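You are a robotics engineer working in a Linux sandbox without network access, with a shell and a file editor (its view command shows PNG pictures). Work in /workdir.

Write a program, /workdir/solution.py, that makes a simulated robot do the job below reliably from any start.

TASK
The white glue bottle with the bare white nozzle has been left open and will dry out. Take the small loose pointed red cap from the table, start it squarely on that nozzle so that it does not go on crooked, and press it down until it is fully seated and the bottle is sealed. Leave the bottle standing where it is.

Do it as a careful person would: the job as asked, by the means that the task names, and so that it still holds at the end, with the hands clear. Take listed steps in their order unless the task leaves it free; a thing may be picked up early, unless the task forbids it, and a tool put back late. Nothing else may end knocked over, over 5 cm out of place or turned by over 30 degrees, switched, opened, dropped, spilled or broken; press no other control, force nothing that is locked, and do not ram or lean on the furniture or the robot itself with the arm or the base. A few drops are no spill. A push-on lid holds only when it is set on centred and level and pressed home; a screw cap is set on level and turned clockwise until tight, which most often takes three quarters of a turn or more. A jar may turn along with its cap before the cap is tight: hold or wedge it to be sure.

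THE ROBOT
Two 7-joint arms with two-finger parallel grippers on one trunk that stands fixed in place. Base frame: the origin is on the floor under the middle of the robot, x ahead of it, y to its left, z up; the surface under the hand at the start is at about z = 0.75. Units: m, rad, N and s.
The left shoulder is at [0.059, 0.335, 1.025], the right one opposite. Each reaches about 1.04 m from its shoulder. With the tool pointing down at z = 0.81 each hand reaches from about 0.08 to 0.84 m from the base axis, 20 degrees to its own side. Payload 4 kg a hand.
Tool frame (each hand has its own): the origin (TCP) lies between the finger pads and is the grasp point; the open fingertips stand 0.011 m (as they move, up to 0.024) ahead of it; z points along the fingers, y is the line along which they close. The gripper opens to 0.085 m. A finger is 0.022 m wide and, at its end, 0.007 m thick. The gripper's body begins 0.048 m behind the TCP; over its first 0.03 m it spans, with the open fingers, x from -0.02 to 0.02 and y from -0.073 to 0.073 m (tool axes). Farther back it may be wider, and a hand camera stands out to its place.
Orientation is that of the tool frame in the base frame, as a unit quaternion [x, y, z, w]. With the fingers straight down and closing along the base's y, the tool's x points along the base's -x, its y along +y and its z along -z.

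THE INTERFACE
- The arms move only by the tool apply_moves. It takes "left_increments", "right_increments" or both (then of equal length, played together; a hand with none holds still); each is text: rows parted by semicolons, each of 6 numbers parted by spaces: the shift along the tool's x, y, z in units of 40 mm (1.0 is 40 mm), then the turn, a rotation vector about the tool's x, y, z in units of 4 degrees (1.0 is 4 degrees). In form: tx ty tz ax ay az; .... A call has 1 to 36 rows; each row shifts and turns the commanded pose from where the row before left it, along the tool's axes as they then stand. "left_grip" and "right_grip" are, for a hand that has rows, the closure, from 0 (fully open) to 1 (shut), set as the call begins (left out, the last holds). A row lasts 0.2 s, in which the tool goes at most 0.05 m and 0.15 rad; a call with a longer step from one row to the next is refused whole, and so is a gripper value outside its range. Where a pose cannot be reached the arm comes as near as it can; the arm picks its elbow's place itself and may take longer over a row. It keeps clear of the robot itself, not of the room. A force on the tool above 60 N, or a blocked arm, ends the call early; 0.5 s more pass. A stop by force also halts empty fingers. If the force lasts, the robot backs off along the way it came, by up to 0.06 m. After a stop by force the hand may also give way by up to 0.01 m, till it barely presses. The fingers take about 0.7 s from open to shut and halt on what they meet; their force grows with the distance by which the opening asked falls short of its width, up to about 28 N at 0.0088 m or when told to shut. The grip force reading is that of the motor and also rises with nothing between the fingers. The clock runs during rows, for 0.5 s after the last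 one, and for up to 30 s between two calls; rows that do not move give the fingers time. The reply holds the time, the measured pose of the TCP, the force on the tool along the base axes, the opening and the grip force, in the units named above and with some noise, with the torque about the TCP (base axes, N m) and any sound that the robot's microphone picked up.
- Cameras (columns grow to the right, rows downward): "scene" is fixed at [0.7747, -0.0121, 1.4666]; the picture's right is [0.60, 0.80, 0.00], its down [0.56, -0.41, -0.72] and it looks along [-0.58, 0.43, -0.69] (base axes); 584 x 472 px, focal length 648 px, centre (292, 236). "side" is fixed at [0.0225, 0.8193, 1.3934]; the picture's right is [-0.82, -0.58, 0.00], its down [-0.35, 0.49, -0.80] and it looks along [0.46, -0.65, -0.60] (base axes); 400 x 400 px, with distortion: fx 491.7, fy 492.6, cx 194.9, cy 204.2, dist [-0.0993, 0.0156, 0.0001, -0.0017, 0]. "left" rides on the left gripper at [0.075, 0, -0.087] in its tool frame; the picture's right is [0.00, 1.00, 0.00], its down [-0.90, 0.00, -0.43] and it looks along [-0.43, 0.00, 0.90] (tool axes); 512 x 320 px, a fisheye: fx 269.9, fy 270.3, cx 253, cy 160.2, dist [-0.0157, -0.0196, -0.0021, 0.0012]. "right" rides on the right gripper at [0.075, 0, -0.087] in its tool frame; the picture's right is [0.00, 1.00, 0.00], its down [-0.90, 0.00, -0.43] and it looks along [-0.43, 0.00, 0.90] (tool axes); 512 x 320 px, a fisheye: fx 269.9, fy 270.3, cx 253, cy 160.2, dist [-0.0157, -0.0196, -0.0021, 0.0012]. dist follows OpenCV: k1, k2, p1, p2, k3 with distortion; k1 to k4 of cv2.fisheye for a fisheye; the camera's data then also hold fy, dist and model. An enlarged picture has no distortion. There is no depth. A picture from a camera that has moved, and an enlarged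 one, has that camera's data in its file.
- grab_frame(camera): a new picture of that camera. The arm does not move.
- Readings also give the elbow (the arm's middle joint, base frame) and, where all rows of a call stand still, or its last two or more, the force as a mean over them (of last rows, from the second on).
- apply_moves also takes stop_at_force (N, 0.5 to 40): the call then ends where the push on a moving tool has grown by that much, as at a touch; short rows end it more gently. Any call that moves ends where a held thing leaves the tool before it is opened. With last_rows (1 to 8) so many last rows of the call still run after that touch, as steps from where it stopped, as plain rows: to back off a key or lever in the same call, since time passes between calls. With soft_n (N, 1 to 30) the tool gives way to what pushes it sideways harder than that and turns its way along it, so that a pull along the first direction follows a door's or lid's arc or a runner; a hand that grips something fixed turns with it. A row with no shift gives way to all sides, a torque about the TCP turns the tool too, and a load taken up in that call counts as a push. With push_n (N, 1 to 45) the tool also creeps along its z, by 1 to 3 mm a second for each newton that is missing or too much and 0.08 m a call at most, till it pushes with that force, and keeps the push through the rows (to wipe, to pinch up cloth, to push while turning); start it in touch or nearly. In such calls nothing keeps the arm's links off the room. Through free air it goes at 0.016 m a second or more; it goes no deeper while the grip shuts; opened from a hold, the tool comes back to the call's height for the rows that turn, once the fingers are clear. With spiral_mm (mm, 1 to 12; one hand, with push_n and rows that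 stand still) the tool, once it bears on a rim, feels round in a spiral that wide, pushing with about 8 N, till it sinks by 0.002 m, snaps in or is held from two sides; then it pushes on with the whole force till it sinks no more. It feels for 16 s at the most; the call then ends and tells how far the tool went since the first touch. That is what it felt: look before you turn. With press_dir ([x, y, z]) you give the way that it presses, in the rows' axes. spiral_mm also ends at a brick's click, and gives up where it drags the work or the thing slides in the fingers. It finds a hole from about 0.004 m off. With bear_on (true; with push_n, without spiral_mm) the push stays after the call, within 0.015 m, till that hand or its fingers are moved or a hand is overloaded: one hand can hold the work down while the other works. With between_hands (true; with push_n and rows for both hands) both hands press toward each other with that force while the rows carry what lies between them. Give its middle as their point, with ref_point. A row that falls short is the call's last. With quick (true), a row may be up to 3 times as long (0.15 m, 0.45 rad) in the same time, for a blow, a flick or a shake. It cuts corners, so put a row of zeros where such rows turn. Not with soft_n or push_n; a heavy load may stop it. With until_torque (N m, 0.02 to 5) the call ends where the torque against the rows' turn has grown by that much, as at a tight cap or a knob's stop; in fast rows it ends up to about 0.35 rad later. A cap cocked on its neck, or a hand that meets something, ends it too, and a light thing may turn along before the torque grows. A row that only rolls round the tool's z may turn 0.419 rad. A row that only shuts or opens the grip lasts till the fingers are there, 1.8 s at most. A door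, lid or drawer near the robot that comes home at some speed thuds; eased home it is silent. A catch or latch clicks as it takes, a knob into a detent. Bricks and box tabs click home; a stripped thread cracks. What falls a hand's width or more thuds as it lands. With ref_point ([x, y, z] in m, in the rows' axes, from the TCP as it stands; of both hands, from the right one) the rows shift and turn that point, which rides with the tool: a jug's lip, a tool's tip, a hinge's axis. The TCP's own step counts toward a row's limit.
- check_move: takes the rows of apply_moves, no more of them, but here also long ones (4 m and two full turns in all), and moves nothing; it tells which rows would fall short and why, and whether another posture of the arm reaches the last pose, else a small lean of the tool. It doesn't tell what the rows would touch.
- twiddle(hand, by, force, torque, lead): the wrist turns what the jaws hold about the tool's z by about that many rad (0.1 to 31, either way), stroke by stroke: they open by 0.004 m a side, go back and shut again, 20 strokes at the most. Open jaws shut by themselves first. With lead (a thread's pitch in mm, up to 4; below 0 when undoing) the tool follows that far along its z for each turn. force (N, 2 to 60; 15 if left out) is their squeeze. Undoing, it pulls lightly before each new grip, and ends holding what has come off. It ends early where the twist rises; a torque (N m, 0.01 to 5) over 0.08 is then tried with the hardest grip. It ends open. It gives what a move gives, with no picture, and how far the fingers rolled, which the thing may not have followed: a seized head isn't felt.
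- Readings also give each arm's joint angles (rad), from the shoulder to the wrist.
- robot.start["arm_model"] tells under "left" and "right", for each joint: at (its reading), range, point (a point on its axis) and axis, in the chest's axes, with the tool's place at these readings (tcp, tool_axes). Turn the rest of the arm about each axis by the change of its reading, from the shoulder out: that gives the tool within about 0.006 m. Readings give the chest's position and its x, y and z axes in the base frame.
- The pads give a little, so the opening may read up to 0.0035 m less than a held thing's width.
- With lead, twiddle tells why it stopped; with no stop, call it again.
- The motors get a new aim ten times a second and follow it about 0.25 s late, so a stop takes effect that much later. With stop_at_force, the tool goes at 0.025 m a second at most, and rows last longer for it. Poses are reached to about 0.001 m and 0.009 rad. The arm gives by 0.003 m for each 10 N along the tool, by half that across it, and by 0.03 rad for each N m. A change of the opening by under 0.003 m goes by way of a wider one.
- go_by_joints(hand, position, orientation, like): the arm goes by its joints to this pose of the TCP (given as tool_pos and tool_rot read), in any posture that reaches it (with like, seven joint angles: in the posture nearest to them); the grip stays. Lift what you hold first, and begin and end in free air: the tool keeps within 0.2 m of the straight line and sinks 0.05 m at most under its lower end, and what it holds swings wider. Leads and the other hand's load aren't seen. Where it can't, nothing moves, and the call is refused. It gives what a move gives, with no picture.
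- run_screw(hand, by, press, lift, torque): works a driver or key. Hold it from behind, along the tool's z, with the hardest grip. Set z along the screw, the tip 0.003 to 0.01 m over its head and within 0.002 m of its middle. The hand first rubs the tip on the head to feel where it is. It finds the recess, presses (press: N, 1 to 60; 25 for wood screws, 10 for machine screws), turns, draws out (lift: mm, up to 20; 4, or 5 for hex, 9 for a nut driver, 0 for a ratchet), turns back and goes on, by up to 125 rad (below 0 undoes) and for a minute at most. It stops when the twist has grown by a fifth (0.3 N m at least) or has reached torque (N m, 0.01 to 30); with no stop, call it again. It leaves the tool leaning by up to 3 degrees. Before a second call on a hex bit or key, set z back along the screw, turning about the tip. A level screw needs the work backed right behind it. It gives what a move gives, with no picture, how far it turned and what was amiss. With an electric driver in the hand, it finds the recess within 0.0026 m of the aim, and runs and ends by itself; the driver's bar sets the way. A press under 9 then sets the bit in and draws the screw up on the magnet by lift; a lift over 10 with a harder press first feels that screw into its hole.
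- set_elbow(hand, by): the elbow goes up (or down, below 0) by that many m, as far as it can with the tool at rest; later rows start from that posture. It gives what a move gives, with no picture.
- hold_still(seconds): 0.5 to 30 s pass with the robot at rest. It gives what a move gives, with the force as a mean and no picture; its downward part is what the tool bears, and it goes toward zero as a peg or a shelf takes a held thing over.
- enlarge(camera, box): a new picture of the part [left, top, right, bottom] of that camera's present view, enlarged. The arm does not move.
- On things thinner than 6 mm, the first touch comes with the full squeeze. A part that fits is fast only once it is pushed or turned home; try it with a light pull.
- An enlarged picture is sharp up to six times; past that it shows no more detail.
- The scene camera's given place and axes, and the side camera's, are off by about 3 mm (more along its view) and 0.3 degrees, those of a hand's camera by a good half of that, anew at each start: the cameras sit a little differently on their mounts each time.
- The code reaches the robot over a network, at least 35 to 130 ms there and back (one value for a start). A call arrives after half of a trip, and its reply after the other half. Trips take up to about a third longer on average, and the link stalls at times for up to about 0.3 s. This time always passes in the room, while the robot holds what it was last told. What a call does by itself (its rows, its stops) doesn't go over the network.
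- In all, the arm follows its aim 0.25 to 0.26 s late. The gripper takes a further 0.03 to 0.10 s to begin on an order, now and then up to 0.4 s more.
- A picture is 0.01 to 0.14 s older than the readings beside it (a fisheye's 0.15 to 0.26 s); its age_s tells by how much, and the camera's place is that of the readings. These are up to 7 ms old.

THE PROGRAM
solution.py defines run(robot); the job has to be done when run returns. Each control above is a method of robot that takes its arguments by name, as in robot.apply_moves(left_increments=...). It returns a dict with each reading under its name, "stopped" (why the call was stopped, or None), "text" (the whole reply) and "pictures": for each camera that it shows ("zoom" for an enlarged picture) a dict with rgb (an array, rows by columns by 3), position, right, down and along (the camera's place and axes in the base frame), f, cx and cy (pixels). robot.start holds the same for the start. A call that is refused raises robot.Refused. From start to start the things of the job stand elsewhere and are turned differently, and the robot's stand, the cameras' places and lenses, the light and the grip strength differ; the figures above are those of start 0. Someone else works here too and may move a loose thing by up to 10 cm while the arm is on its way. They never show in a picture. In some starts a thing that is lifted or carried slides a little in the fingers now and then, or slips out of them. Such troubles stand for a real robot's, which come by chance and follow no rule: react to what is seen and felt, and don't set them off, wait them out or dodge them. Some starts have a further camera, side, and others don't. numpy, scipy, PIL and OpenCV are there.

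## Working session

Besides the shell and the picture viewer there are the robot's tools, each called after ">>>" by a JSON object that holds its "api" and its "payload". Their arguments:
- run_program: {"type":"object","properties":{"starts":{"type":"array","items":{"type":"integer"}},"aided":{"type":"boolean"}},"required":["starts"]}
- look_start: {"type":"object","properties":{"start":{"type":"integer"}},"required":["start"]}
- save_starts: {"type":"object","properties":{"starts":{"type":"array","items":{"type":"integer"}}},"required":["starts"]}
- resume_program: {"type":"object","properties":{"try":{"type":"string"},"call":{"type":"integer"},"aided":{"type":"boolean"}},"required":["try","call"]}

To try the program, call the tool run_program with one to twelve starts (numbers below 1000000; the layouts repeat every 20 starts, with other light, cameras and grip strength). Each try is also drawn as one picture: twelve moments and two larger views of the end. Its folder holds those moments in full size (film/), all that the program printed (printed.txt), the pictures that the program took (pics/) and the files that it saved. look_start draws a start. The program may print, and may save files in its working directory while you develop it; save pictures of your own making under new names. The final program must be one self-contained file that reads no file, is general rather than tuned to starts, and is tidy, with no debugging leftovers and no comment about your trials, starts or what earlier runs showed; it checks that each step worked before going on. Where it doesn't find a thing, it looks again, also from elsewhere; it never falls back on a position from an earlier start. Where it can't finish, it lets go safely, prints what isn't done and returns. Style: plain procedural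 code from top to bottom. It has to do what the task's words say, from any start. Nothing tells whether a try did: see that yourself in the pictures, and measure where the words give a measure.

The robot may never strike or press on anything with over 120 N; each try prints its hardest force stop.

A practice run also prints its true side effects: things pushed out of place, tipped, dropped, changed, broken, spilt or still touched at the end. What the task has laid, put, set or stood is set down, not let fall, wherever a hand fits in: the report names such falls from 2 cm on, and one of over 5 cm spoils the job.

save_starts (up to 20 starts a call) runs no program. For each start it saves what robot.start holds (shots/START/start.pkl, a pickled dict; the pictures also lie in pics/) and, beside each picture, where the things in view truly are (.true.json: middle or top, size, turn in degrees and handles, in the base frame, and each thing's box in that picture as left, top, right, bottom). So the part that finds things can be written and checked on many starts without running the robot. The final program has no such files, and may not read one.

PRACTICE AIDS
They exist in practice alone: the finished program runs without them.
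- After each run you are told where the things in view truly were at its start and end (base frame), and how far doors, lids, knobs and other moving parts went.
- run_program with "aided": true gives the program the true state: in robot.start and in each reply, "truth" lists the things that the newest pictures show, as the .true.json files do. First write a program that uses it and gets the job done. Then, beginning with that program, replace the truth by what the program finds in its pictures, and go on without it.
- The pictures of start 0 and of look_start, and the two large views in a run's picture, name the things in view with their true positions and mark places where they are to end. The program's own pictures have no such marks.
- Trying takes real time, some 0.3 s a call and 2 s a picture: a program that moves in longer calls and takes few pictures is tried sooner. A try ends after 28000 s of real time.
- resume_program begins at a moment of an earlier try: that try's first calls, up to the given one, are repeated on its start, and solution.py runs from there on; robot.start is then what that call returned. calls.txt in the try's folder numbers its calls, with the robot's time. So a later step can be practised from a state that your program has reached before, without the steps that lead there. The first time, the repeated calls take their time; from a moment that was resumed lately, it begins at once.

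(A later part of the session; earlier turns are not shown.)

>>> {"api": "run_program", "payload": {"starts": [120,121,122,123,124,125,126,127,128,129]}}

```text
start 120: the program ran to its end; ended at 136 s after 93 calls; force stops 0; side effects: none; picture: runs/028_start120/film.png
truly, at the start (base frame, m): spare glue bottle middle [0.443, 0.293, 0.814], turned 27.0 degrees; spare glue cap middle [0.39, 0.55, 0.763], turned 90.0 degrees; rubber stamp middle [0.655, 0.122, 0.789], turned 152.0 degrees; ink pad middle [0.61, 0.035, 0.758], turned 90.0 degrees; batch card middle [0.588, 0.195, 0.75], turned -118.0 degrees; clear key middle [0.561, 0.369, 0.803], slid to -0.0 (shut 0.0, open 0.006); count key middle [0.561, 0.346, 0.804], slid to -0.0 (shut 0.0, open 0.006); paste cap middle [0.572, 0.465, 0.765], turned 112.0 degrees; tape roll middle [0.66, 0.606, 0.802], turned to -0.0 degrees (shut 0.0, open 360.0); tally counter middle [0.565, 0.355, 0.773], turned 90.0 degrees; tape dispenser middle [0.642, 0.605, 0.782], turned -178.0 degrees; paper paste bottle middle [0.625, 0.486, 0.765], turned 112.0 degrees; pen cap middle [0.643, 0.648, 0.757], turned 89.0 degrees
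truly, at the end (base frame, m): spare glue bottle middle [0.443, 0.293, 0.814], turned 27.0 degrees; spare glue cap middle [0.443, 0.293, 0.872], turned 105.0 degrees; count key middle [0.561, 0.346, 0.804], slid to -0.0 (shut 0.0, open 0.006); clear key middle [0.561, 0.369, 0.803], slid to -0.0 (shut 0.0, open 0.006); tally counter middle [0.565, 0.355, 0.773], turned 90.0 degrees; batch card middle [0.588, 0.195, 0.75], turned -118.0 degrees; paste cap middle [0.572, 0.465, 0.765], turned 112.0 degrees; rubber stamp middle [0.655, 0.122, 0.789], turned 152.0 degrees; paper paste bottle middle [0.625, 0.486, 0.765], turned 112.0 degrees; ink pad middle [0.61, 0.035, 0.758], turned 90.0 degrees; tape roll middle [0.66, 0.606, 0.802], turned to -0.0 degrees (shut 0.0, open 360.0); tape dispenser middle [0.642, 0.605, 0.782], turned -178.0 degrees
truly, parts that move: clear key slides from 0 (shut) to 6 (open) mm: -0 at the start, -0 to -0 on the way, -0 at the end; count key slides from 0 (shut) to 6 (open) mm: -0 at the start, -0 to -0 on the way, -0 at the end; tape roll turns from 0 (shut) to 360 (open) degrees: -0 at the start, -0 to -0 on the way, -0 at the end
The cap is seated and the bottle is sealed.

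start 121: the program ran to its end; ended at 109 s after 70 calls; force stops 0; side effects: none; picture: runs/028_start121/film.png
truly, at the start (base frame, m): spare glue bottle middle [0.585, -0.121, 0.814], turned 117.0 degrees; rubber stamp middle [0.62, -0.377, 0.789], turned 107.0 degrees; batch card middle [0.624, -0.278, 0.75], turned -163.0 degrees; spare glue cap middle [0.735, 0.113, 0.763], turned 45.0 degrees; ink pad middle [0.527, -0.407, 0.758], turned 45.0 degrees; count key middle [0.712, -0.152, 0.804], slid to -0.0 (shut 0.0, open 0.006); clear key middle [0.728, -0.136, 0.803], slid to -0.0 (shut 0.0, open 0.006); tally counter middle [0.721, -0.149, 0.773], turned 45.0 degrees
truly, at the end (base frame, m): spare glue bottle middle [0.585, -0.121, 0.814], turned 117.0 degrees; spare glue cap middle [0.585, -0.121, 0.872], turned 40.0 degrees; count key middle [0.712, -0.152, 0.804], slid to -0.0 (shut 0.0, open 0.006); clear key middle [0.728, -0.136, 0.803], slid to -0.0 (shut 0.0, open 0.006); tally counter middle [0.721, -0.149, 0.773], turned 45.0 degrees; batch card middle [0.624, -0.278, 0.75], turned -163.0 degrees; paste cap middle [0.803, -0.076, 0.765], turned 67.0 degrees; rubber stamp middle [0.62, -0.377, 0.789], turned 107.0 degrees; paper paste bottle middle [0.856, -0.099, 0.765], turned 67.0 degrees; ink pad middle [0.527, -0.407, 0.758], turned 45.0 degrees; tape roll middle [0.966, -0.039, 0.802], turned to -0.0 degrees (shut 0.0, open 360.0); tape dispenser middle [0.953, -0.027, 0.782], turned 137.0 degrees
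truly, parts that move: count key slides from 0 (shut) to 6 (open) mm: -0 at the start, -0 to -0 on the way, -0 at the end; clear key slides from 0 (shut) to 6 (open) mm: -0 at the start, -0 to -0 on the way, -0 at the end; tape roll turns from 0 (shut) to 360 (open) degrees: -0 at the start, -0 to -0 on the way, -0 at the end
The cap is seated and the bottle is sealed.

start 122: the program ran to its end; ended at 100 s after 62 calls; force stops 0; side effects: none; picture: runs/028_start122/film.png
truly, at the start (base frame, m): spare glue bottle middle [0.44, 0.232, 0.814], turned 85.0 degrees; spare glue cap middle [0.39, 0.55, 0.763], turned 90.0 degrees; tape roll middle [0.66, 0.605, 0.802], turned to -0.0 degrees (shut 0.0, open 360.0); tape dispenser middle [0.643, 0.605, 0.782], turned -178.0 degrees; pen cap middle [0.643, 0.648, 0.757], turned 89.0 degrees; paste cap middle [0.572, 0.464, 0.765], turned 112.0 degrees; clear plastic bag middle [0.675, 0.768, 0.772]; ink pad middle [0.61, 0.035, 0.758], turned 90.0 degrees; paper paste bottle middle [0.625, 0.486, 0.765], turned 112.0 degrees; green plastic bag middle [0.657, 0.776, 0.75]; banded pouch stack middle [0.698, 0.754, 0.774], turned 90.0 degrees; ballpoint pen middle [0.697, 0.653, 0.755], turned 89.0 degrees; batch card middle [0.588, 0.195, 0.75], turned -118.0 degrees; clear key middle [0.561, 0.369, 0.803], slid to -0.0 (shut 0.0, open 0.006); rubber stamp middle [0.655, 0.122, 0.789], turned 152.0 degrees; count key middle [0.561, 0.346, 0.804], slid to -0.0 (shut 0.0, open 0.006)
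truly, at the end (base frame, m): spare glue bottle middle [0.44, 0.232, 0.814], turned 85.0 degrees; spare glue cap middle [0.44, 0.232, 0.872], turned 67.0 degrees; count key middle [0.561, 0.346, 0.804], slid to -0.0 (shut 0.0, open 0.006); clear key middle [0.561, 0.369, 0.803], slid to -0.0 (shut 0.0, open 0.006); tally counter middle [0.565, 0.355, 0.773], turned 90.0 degrees; batch card middle [0.588, 0.195, 0.75], turned -118.0 degrees; rubber stamp middle [0.655, 0.122, 0.789], turned 152.0 degrees; paste cap middle [0.572, 0.464, 0.765], turned 112.0 degrees; ink pad middle [0.61, 0.035, 0.758], turned 90.0 degrees; paper paste bottle middle [0.625, 0.486, 0.765], turned 112.0 degrees
truly, parts that move: tape roll turns from 0 (shut) to 360 (open) degrees: -0 at the start, -0 to -0 on the way, -0 at the end; clear key slides from 0 (shut) to 6 (open) mm: -0 at the start, -0 to -0 on the way, -0 at the end; count key slides from 0 (shut) to 6 (open) mm: -0 at the start, -0 to -0 on the way, -0 at the end
The cap is seated and the bottle is sealed.

start 123: the program ran to its end; ended at 107 s after 66 calls; force stops 0; side effects: none; picture: runs/028_start123/film.png
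truly, at the start (base frame, m): spare glue bottle middle [0.663, -0.016, 0.814], turned 117.0 degrees; count key middle [0.712, -0.223, 0.804], slid to -0.0 (shut 0.0, open 0.006); clear key middle [0.728, -0.207, 0.803], slid to -0.0 (shut 0.0, open 0.006); tally counter middle [0.721, -0.219, 0.773], turned 45.0 degrees; batch card middle [0.624, -0.349, 0.75], turned -163.0 degrees; spare glue cap middle [0.735, 0.042, 0.763], turned 45.0 degrees; rubber stamp middle [0.62, -0.448, 0.789], turned 107.0 degrees; paste cap middle [0.803, -0.147, 0.765], turned 67.0 degrees; ink pad middle [0.527, -0.478, 0.758], turned 45.0 degrees; paper paste bottle middle [0.856, -0.169, 0.765], turned 67.0 degrees
truly, at the end (base frame, m): spare glue bottle middle [0.664, -0.015, 0.814], turned 118.0 degrees; spare glue cap middle [0.664, -0.015, 0.872], turned 71.0 degrees; clear key middle [0.728, -0.207, 0.803], slid to -0.0 (shut 0.0, open 0.006); count key middle [0.712, -0.223, 0.804], slid to -0.0 (shut 0.0, open 0.006); paste cap middle [0.803, -0.147, 0.765], turned 67.0 degrees; tally counter middle [0.721, -0.219, 0.773], turned 45.0 degrees; paper paste bottle middle [0.856, -0.169, 0.765], turned 67.0 degrees; tape roll middle [0.966, -0.11, 0.802], turned to -0.0 degrees (shut 0.0, open 360.0); tape dispenser middle [0.953, -0.098, 0.782], turned 137.0 degrees; pen cap middle [0.984, -0.067, 0.757], turned 44.0 degrees; ink pad middle [0.527, -0.478, 0.758], turned 45.0 degrees; batch card middle [0.624, -0.349, 0.75], turned -163.0 degrees; rubber stamp middle [0.62, -0.448, 0.789], turned 107.0 degrees
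truly, parts that move: count key slides from 0 (shut) to 6 (open) mm: -0 at the start, -0 to -0 on the way, -0 at the end; clear key slides from 0 (shut) to 6 (open) mm: -0 at the start, -0 to -0 on the way, -0 at the end; tape roll turns from 0 (shut) to 360 (open) degrees: -0 at the start, -0 to -0 on the way, -0 at the end
The cap is seated and the bottle is sealed.

start 124: the program ran to its end; ended at 108 s after 62 calls; force stops 0; side effects: none; picture: runs/028_start124/film.png
truly, at the start (base frame, m): spare glue bottle middle [0.545, -0.221, 0.814], turned 37.0 degrees; rubber stamp middle [0.62, -0.448, 0.789], turned 107.0 degrees; batch card middle [0.624, -0.349, 0.75], turned -163.0 degrees; ink pad middle [0.527, -0.478, 0.758], turned 45.0 degrees; count key middle [0.712, -0.223, 0.804], slid to -0.0 (shut 0.0, open 0.006); clear key middle [0.728, -0.207, 0.803], slid to -0.0 (shut 0.0, open 0.006); tally counter middle [0.721, -0.219, 0.773], turned 45.0 degrees
truly, at the end (base frame, m): spare glue bottle middle [0.545, -0.221, 0.814], turned 37.0 degrees; spare glue cap middle [0.545, -0.221, 0.872], turned 35.0 degrees; count key middle [0.712, -0.223, 0.804], slid to -0.0 (shut 0.0, open 0.006); clear key middle [0.728, -0.207, 0.803], slid to -0.0 (shut 0.0, open 0.006); tally counter middle [0.721, -0.219, 0.773], turned 45.0 degrees; batch card middle [0.624, -0.349, 0.75], turned -163.0 degrees; rubber stamp middle [0.62, -0.448, 0.789], turned 107.0 degrees; paste cap middle [0.803, -0.147, 0.765], turned 67.0 degrees; ink pad middle [0.527, -0.478, 0.758], turned 45.0 degrees; paper paste bottle middle [0.856, -0.169, 0.765], turned 67.0 degrees
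truly, parts that move: count key slides from 0 (shut) to 6 (open) mm: -0 at the start, -0 to -0 on the way, -0 at the end; clear key slides from 0 (shut) to 6 (open) mm: -0 at the start, -0 to -0 on the way, -0 at the end; tape roll turns from 0 (shut) to 360 (open) degrees: -0 at the start, -0 to -0 on the way, -0 at the end
The cap is seated and the bottle is sealed.

start 125: the program ran to its end; ended at 118 s after 72 calls; force stops 0; side effects: none; picture: runs/028_start125/film.png
truly, at the start (base frame, m): spare glue bottle middle [0.675, -0.019, 0.814], turned 24.0 degrees; count key middle [0.712, -0.223, 0.804], slid to -0.0 (shut 0.0, open 0.006); batch card middle [0.624, -0.349, 0.75], turned -163.0 degrees
truly, at the end (base frame, m): spare glue bottle middle [0.674, -0.02, 0.814], turned 24.0 degrees; spare glue cap middle [0.674, -0.02, 0.872], turned 76.0 degrees; count key middle [0.712, -0.223, 0.804], slid to -0.0 (shut 0.0, open 0.006); paste cap middle [0.803, -0.147, 0.765], turned 67.0 degrees; tally counter middle [0.721, -0.219, 0.773], turned 45.0 degrees; paper paste bottle middle [0.856, -0.169, 0.765], turned 67.0 degrees; tape roll middle [0.966, -0.11, 0.802], turned to -0.0 degrees (shut 0.0, open 360.0); tape dispenser middle [0.953, -0.098, 0.782], turned 137.0 degrees; pen cap middle [0.984, -0.067, 0.757], turned 44.0 degrees; batch card middle [0.624, -0.349, 0.75], turned -163.0 degrees; ink pad middle [0.527, -0.478, 0.758], turned 45.0 degrees; ballpoint pen middle [1.025, -0.102, 0.755], turned 44.0 degrees; rubber stamp middle [0.62, -0.448, 0.789], turned 107.0 degrees
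truly, parts that move: count key slides from 0 (shut) to 6 (open) mm: -0 at the start, -0 to -0 on the way, -0 at the end; tape roll turns from 0 (shut) to 360 (open) degrees: -0 at the start, -0 to -0 on the way, -0 at the end
The cap is seated and the bottle is sealed.

start 126: the program ran to its end; ended at 106 s after 66 calls; force stops 0; side effects: none; picture: runs/028_start126/film.png
truly, at the start (base frame, m): spare glue bottle middle [0.621, -0.103, 0.814], turned 121.0 degrees; batch card middle [0.624, -0.349, 0.75], turned -163.0 degrees; count key middle [0.712, -0.223, 0.804], slid to -0.0 (shut 0.0, open 0.006); rubber stamp middle [0.62, -0.448, 0.789], turned 107.0 degrees; ink pad middle [0.527, -0.478, 0.758], turned 45.0 degrees; clear key middle [0.728, -0.207, 0.803], slid to -0.0 (shut 0.0, open 0.006); tally counter middle [0.721, -0.219, 0.773], turned 45.0 degrees; paste cap middle [0.803, -0.147, 0.765], turned 67.0 degrees
truly, at the end (base frame, m): spare glue bottle middle [0.621, -0.103, 0.814], turned 121.0 degrees; spare glue cap middle [0.621, -0.103, 0.872], turned 61.0 degrees; count key middle [0.712, -0.223, 0.804], slid to -0.0 (shut 0.0, open 0.006); clear key middle [0.728, -0.207, 0.803], slid to -0.0 (shut 0.0, open 0.006); tally counter middle [0.721, -0.219, 0.773], turned 45.0 degrees; paste cap middle [0.803, -0.147, 0.765], turned 67.0 degrees; batch card middle [0.624, -0.349, 0.75], turned -163.0 degrees; paper paste bottle middle [0.856, -0.169, 0.765], turned 67.0 degrees; tape roll middle [0.966, -0.11, 0.802], turned to -0.0 degrees (shut 0.0, open 360.0); tape dispenser middle [0.953, -0.098, 0.782], turned 137.0 degrees; rubber stamp middle [0.62, -0.448, 0.789], turned 107.0 degrees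; pen cap middle [0.984, -0.067, 0.757], turned 44.0 degrees
truly, parts that move: count key slides from 0 (shut) to 6 (open) mm: -0 at the start, -0 to -0 on the way, -0 at the end; clear key slides from 0 (shut) to 6 (open) mm: -0 at the start, -0 to -0 on the way, -0 at the end; tape roll turns from 0 (shut) to 360 (open) degrees: -0 at the start, -0 to -0 on the way, -0 at the end
The cap is seated and the bottle is sealed.

start 127: the program ran to its end; ended at 100 s after 63 calls; force stops 0; side effects: none; picture: runs/028_start127/film.png
truly, at the start (base frame, m): spare glue bottle middle [0.496, -0.214, 0.814], turned -148.0 degrees; rubber stamp middle [0.585, -0.483, 0.789], turned 107.0 degrees; ink pad middle [0.492, -0.513, 0.758], turned 45.0 degrees; batch card middle [0.589, -0.384, 0.75], turned -163.0 degrees; count key middle [0.677, -0.258, 0.804], slid to -0.0 (shut 0.0, open 0.006); spare glue cap middle [0.7, 0.007, 0.763], turned 45.0 degrees; clear key middle [0.693, -0.242, 0.803], slid to -0.0 (shut 0.0, open 0.006); tally counter middle [0.686, -0.255, 0.773], turned 45.0 degrees; banded sleeve middle [0.825, -0.525, 0.789]; bundle's top sleeve middle [0.826, -0.527, 0.79]; banded sleeve middle [0.825, -0.524, 0.787]; banded sleeve middle [0.826, -0.528, 0.789]; paste cap middle [0.768, -0.182, 0.765], turned 67.0 degrees
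truly, at the end (base frame, m): spare glue bottle middle [0.496, -0.214, 0.814], turned -148.0 degrees; spare glue cap middle [0.496, -0.214, 0.872], turned 31.0 degrees; count key middle [0.677, -0.258, 0.804], slid to -0.0 (shut 0.0, open 0.006); clear key middle [0.693, -0.242, 0.803], slid to -0.0 (shut 0.0, open 0.006); tally counter middle [0.686, -0.255, 0.773], turned 45.0 degrees; batch card middle [0.589, -0.384, 0.75], turned -163.0 degrees; rubber stamp middle [0.585, -0.483, 0.789], turned 107.0 degrees; paste cap middle [0.768, -0.182, 0.765], turned 67.0 degrees; ink pad middle [0.492, -0.513, 0.758], turned 45.0 degrees; paper paste bottle middle [0.821, -0.205, 0.765], turned 67.0 degrees
truly, parts that move: count key slides from 0 (shut) to 6 (open) mm: -0 at the start, -0 to -0 on the way, -0 at the end; clear key slides from 0 (shut) to 6 (open) mm: -0 at the start, -0 to -0 on the way, -0 at the end; tape roll turns from 0 (shut) to 360 (open) degrees: -0 at the start, -0 to -0 on the way, -0 at the end
The cap is seated and the bottle is sealed.

start 128: the program ran to its end; ended at 108 s after 66 calls; force stops 0; side effects: none; picture: runs/028_start128/film.png
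truly, at the start (base frame, m): spare glue bottle middle [0.575, -0.189, 0.814], turned 43.0 degrees; count key middle [0.712, -0.223, 0.804], slid to -0.0 (shut 0.0, open 0.006); batch card middle [0.624, -0.349, 0.75], turned -163.0 degrees; rubber stamp middle [0.62, -0.448, 0.789], turned 107.0 degrees; tally counter middle [0.721, -0.219, 0.773], turned 45.0 degrees; ink pad middle [0.527, -0.478, 0.758], turned 45.0 degrees; spare glue cap middle [0.735, 0.042, 0.763], turned 45.0 degrees
truly, at the end (base frame, m): spare glue bottle middle [0.575, -0.189, 0.814], turned 43.0 degrees; spare glue cap middle [0.575, -0.189, 0.872], turned 19.0 degrees; count key middle [0.712, -0.223, 0.804], slid to -0.0 (shut 0.0, open 0.006); tally counter middle [0.721, -0.219, 0.773], turned 45.0 degrees; batch card middle [0.624, -0.349, 0.75], turned -163.0 degrees; paste cap middle [0.803, -0.147, 0.765], turned 67.0 degrees; rubber stamp middle [0.62, -0.448, 0.789], turned 107.0 degrees; paper paste bottle middle [0.856, -0.169, 0.765], turned 67.0 degrees; ink pad middle [0.527, -0.478, 0.758], turned 45.0 degrees
truly, parts that move: count key slides from 0 (shut) to 6 (open) mm: -0 at the start, -0 to -0 on the way, -0 at the end; tape roll turns from 0 (shut) to 360 (open) degrees: -0 at the start, -0 to -0 on the way, -0 at the end
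The cap is seated and the bottle is sealed.

start 129: the program ran to its end; ended at 97 s after 60 calls; force stops 0; side effects: none; picture: runs/028_start129/film.png
truly, at the start (base frame, m): spare glue bottle middle [0.499, -0.163, 0.814], turned 36.0 degrees; spare glue cap middle [0.7, 0.078, 0.763], turned 45.0 degrees; count key middle [0.677, -0.188, 0.804], slid to -0.0 (shut 0.0, open 0.006); batch card middle [0.589, -0.313, 0.75], turned -163.0 degrees; clear key middle [0.693, -0.171, 0.803], slid to -0.0 (shut 0.0, open 0.006); rubber stamp middle [0.585, -0.412, 0.789], turned 107.0 degrees; tally counter middle [0.686, -0.184, 0.773], turned 45.0 degrees
truly, at the end (base frame, m): spare glue bottle middle [0.499, -0.163, 0.814], turned 36.0 degrees; spare glue cap middle [0.499, -0.163, 0.872], turned 42.0 degrees; count key middle [0.677, -0.188, 0.804], slid to -0.0 (shut 0.0, open 0.006); clear key middle [0.693, -0.171, 0.803], slid to -0.0 (shut 0.0, open 0.006); tally counter middle [0.686, -0.184, 0.773], turned 45.0 degrees; batch card middle [0.589, -0.313, 0.75], turned -163.0 degrees; rubber stamp middle [0.585, -0.412, 0.789], turned 107.0 degrees; paste cap middle [0.768, -0.112, 0.765], turned 67.0 degrees; ink pad middle [0.492, -0.442, 0.758], turned 45.0 degrees; paper paste bottle middle [0.821, -0.134, 0.765], turned 67.0 degrees
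truly, parts that move: count key slides from 0 (shut) to 6 (open) mm: -0 at the start, -0 to -0 on the way, -0 at the end; clear key slides from 0 (shut) to 6 (open) mm: -0 at the start, -0 to -0 on the way, -0 at the end; tape roll turns from 0 (shut) to 360 (open) degrees: -0 at the start, -0 to -0 on the way, -0 at the end
The cap is seated and the bottle is sealed.
```

View /workdir/runs/028_start120/film.png

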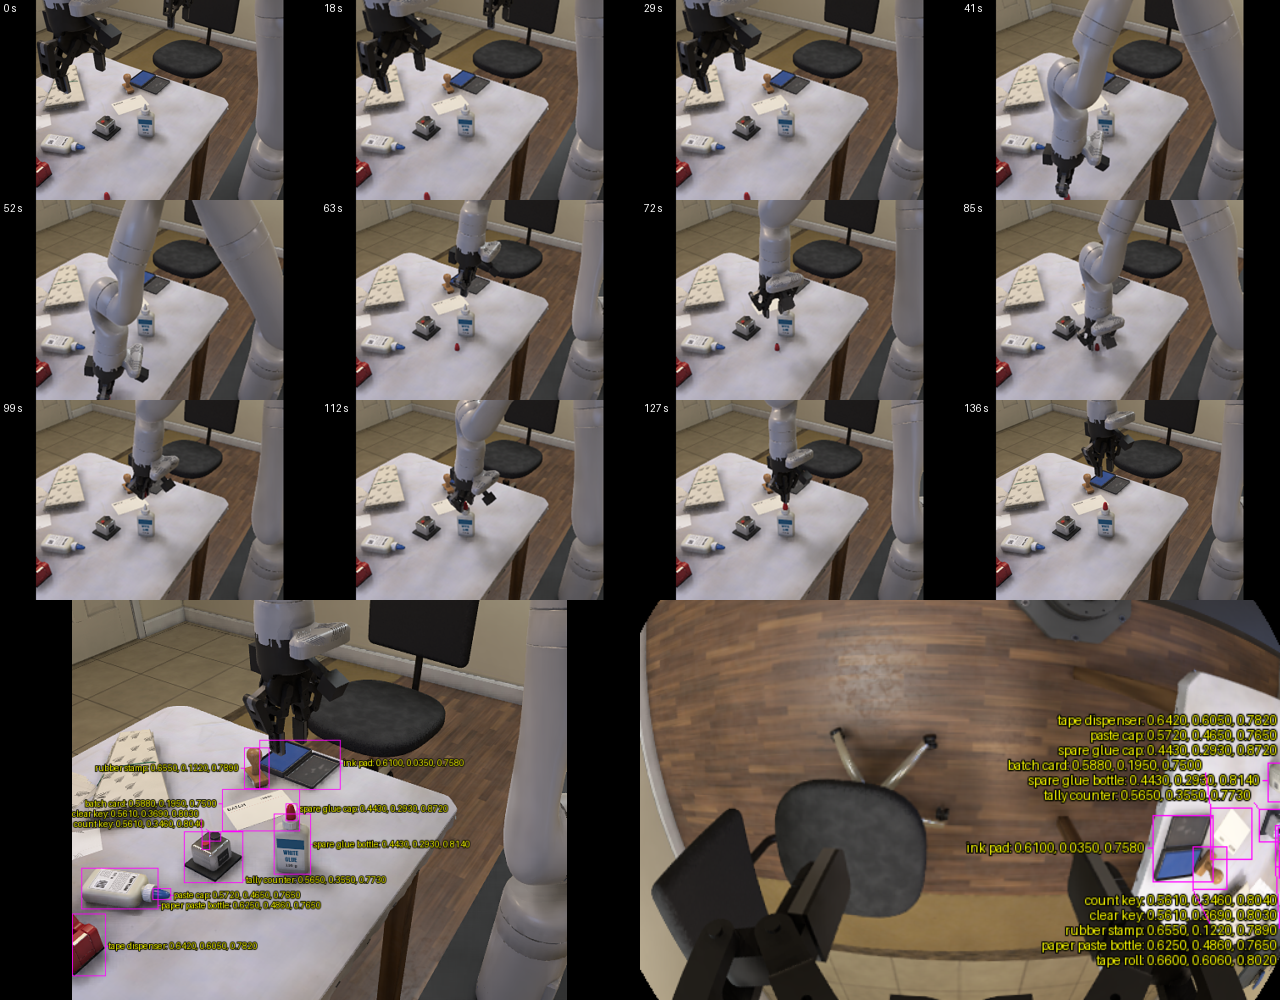

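```bash
cd /workdir && ls runs/028_start120 runs/028_start120/pics | head -80; cut -c1-150 runs/028_start120/calls.txt | head -100
```

```text
runs/028_start120:
calls.txt
film
film.png
pics
printed.txt
solution.py

runs/028_start120/pics:
000_left.json
000_left.png
000_right.json
000_right.png
000_scene.json
000_scene.png
000_side.json
000_side.png
001_scene.json
001_scene.png
002_side.json
002_side.png
003_right.json
003_right.png
004_left.json
004_left.png
005_zoom.json
005_zoom.png
007_scene.json
007_scene.png
008_side.json
008_side.png
009_right.json
009_right.png
010_left.json
010_left.png
011_zoom.json
011_zoom.png
012_zoom.json
012_zoom.png
020_zoom.json
020_zoom.png
021_zoom.json
021_zoom.png
022_zoom.json
022_zoom.png
026_zoom.json
026_zoom.png
032_zoom.json
032_zoom.png
039_zoom.json
039_zoom.png
047_zoom.json
047_zoom.png
048_scene.json
048_scene.png
049_side.json
049_side.png
050_right.json
050_right.png
051_left.json
051_left.png
052_zoom.json
052_zoom.png
053_zoom.json
053_zoom.png
054_zoom.json
054_zoom.png
059_zoom.json
059_zoom.png
060_zoom.json
060_zoom.png
061_zoom.json
061_zoom.png
066_zoom.json
066_zoom.png
070_zoom.json
070_zoom.png
077_zoom.json
077_zoom.png
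081_zoom.json
1 0.1 s grab_frame
2 0.3 s grab_frame
3 0.4 s grab_frame
4 0.5 s grab_frame
5 17.5 s enlarge
6 17.8 s grab_frame
7 17.9 s grab_frame
8 18.1 s grab_frame
9 18.2 s grab_frame
10 18.4 s enlarge
11 19.2 s enlarge
12 20.2 s check_move
13 28.6 s apply_moves
14 28.7 s check_move
15 32.3 s apply_moves
16 34.5 s apply_moves
17 34.7 s enlarge
18 34.9 s enlarge
19 35.1 s enlarge
20 40.5 s apply_moves
21 41.7 s apply_moves
22 41.8 s enlarge
23 44.3 s apply_moves
24 45.6 s apply_moves
25 46.8 s apply_moves
26 48.0 s apply_moves
27 48.2 s enlarge
28 50.4 s apply_moves
29 51.5 s hold_still
30 52.7 s apply_moves
31 54.7 s apply_moves
32 56.1 s apply_moves
33 56.3 s enlarge
34 56.8 s check_move
35 61.4 s apply_moves
36 62.5 s hold_still
37 63.7 s apply_moves
38 65.8 s apply_moves
39 65.9 s enlarge
40 66.2 s grab_frame
41 66.3 s grab_frame
42 66.4 s grab_frame
43 66.5 s grab_frame
44 66.8 s enlarge
45 67.4 s enlarge
46 67.6 s enlarge
47 68.6 s check_move
48 72.4 s apply_moves
49 74.1 s apply_moves
50 74.2 s enlarge
51 74.6 s enlarge
52 74.9 s enlarge
53 80.2 s apply_moves
54 81.4 s apply_moves
55 82.7 s apply_moves
56 82.8 s enlarge
57 85.3 s apply_moves
58 86.6 s apply_moves
59 86.7 s enlarge
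60 88.8 s apply_moves
61 89.9 s hold_still
62 91.1 s apply_moves
63 93.1 s apply_moves
64 94.5 s apply_moves
65 94.7 s enlarge
66 95.2 s check_move
67 98.9 s apply_moves
68 99.0 s enlarge
69 99.5 s enlarge
70 101.7 s apply_moves
71 101.8 s enlarge
72 102.3 s enlarge
73 105.0 s apply_moves
74 107.2 s apply_moves
75 108.7 s apply_moves
76 109.8 s hold_still
77 111.8 s apply_moves
78 113.5 s apply_moves
79 113.7 s check_move
80 116.3 s apply_moves
81 116.4 s enlarge
82 118.7 s apply_moves
83 119.9 s apply_moves
84 121.5 s apply_moves
85 122.7 s apply_moves
86 126.8 s apply_moves
87 127.9 s hold_still
88 129.1 s apply_moves
89 131.2 s apply_moves
90 131.3 s enlarge
91 133.1 s apply_moves
92 134.3 s apply_moves
93 136.1 s apply_moves
```

```bash
cd /workdir && python3 - <<'E'
import glob
from PIL import Image, ImageDraw
sheet=Image.new('RGB',(5*300,2*300))
for i,s in enumerate(range(120,130)):
    d=f'runs/028_start{s}'
    f=sorted(glob.glob(d+'/pics/*_zoom.png'))[-1]
    im=Image.open(f).convert('RGB').resize((300,300)); ImageDraw.Draw(im).text((4,4),str(s),fill='yellow')
    sheet.paste(im,(i%5*300,i//5*300))
    calls=[l.split()[-1] for l in open(d+'/calls.txt')]
    print(s,len(calls),'hold_still',calls.count('hold_still'),'grab',calls.count('grab_frame'),'joints',calls.count('go_by_joints'))
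sheet.save('dev/final_sheet.png')
E
cmp solution.py runs/028_start129/solution.py && echo same; head -5 solution.py
```

```text
120 93 hold_still 5 grab 12 joints 0
121 70 hold_still 3 grab 8 joints 0
122 62 hold_still 3 grab 8 joints 0
123 66 hold_still 2 grab 8 joints 0
124 62 hold_still 3 grab 8 joints 0
125 72 hold_still 3 grab 8 joints 0
126 66 hold_still 3 grab 8 joints 0
127 63 hold_still 3 grab 8 joints 0
128 66 hold_still 3 grab 8 joints 0
129 60 hold_still 2 grab 8 joints 0
same
"""Seal the open glue bottle: take the red cap from the table, start it squarely on the nozzle, press it home.

Bottle and cap are found by fitting their outlines in the pictures. After a mishap the job begins again from
what is then seen.
"""
```

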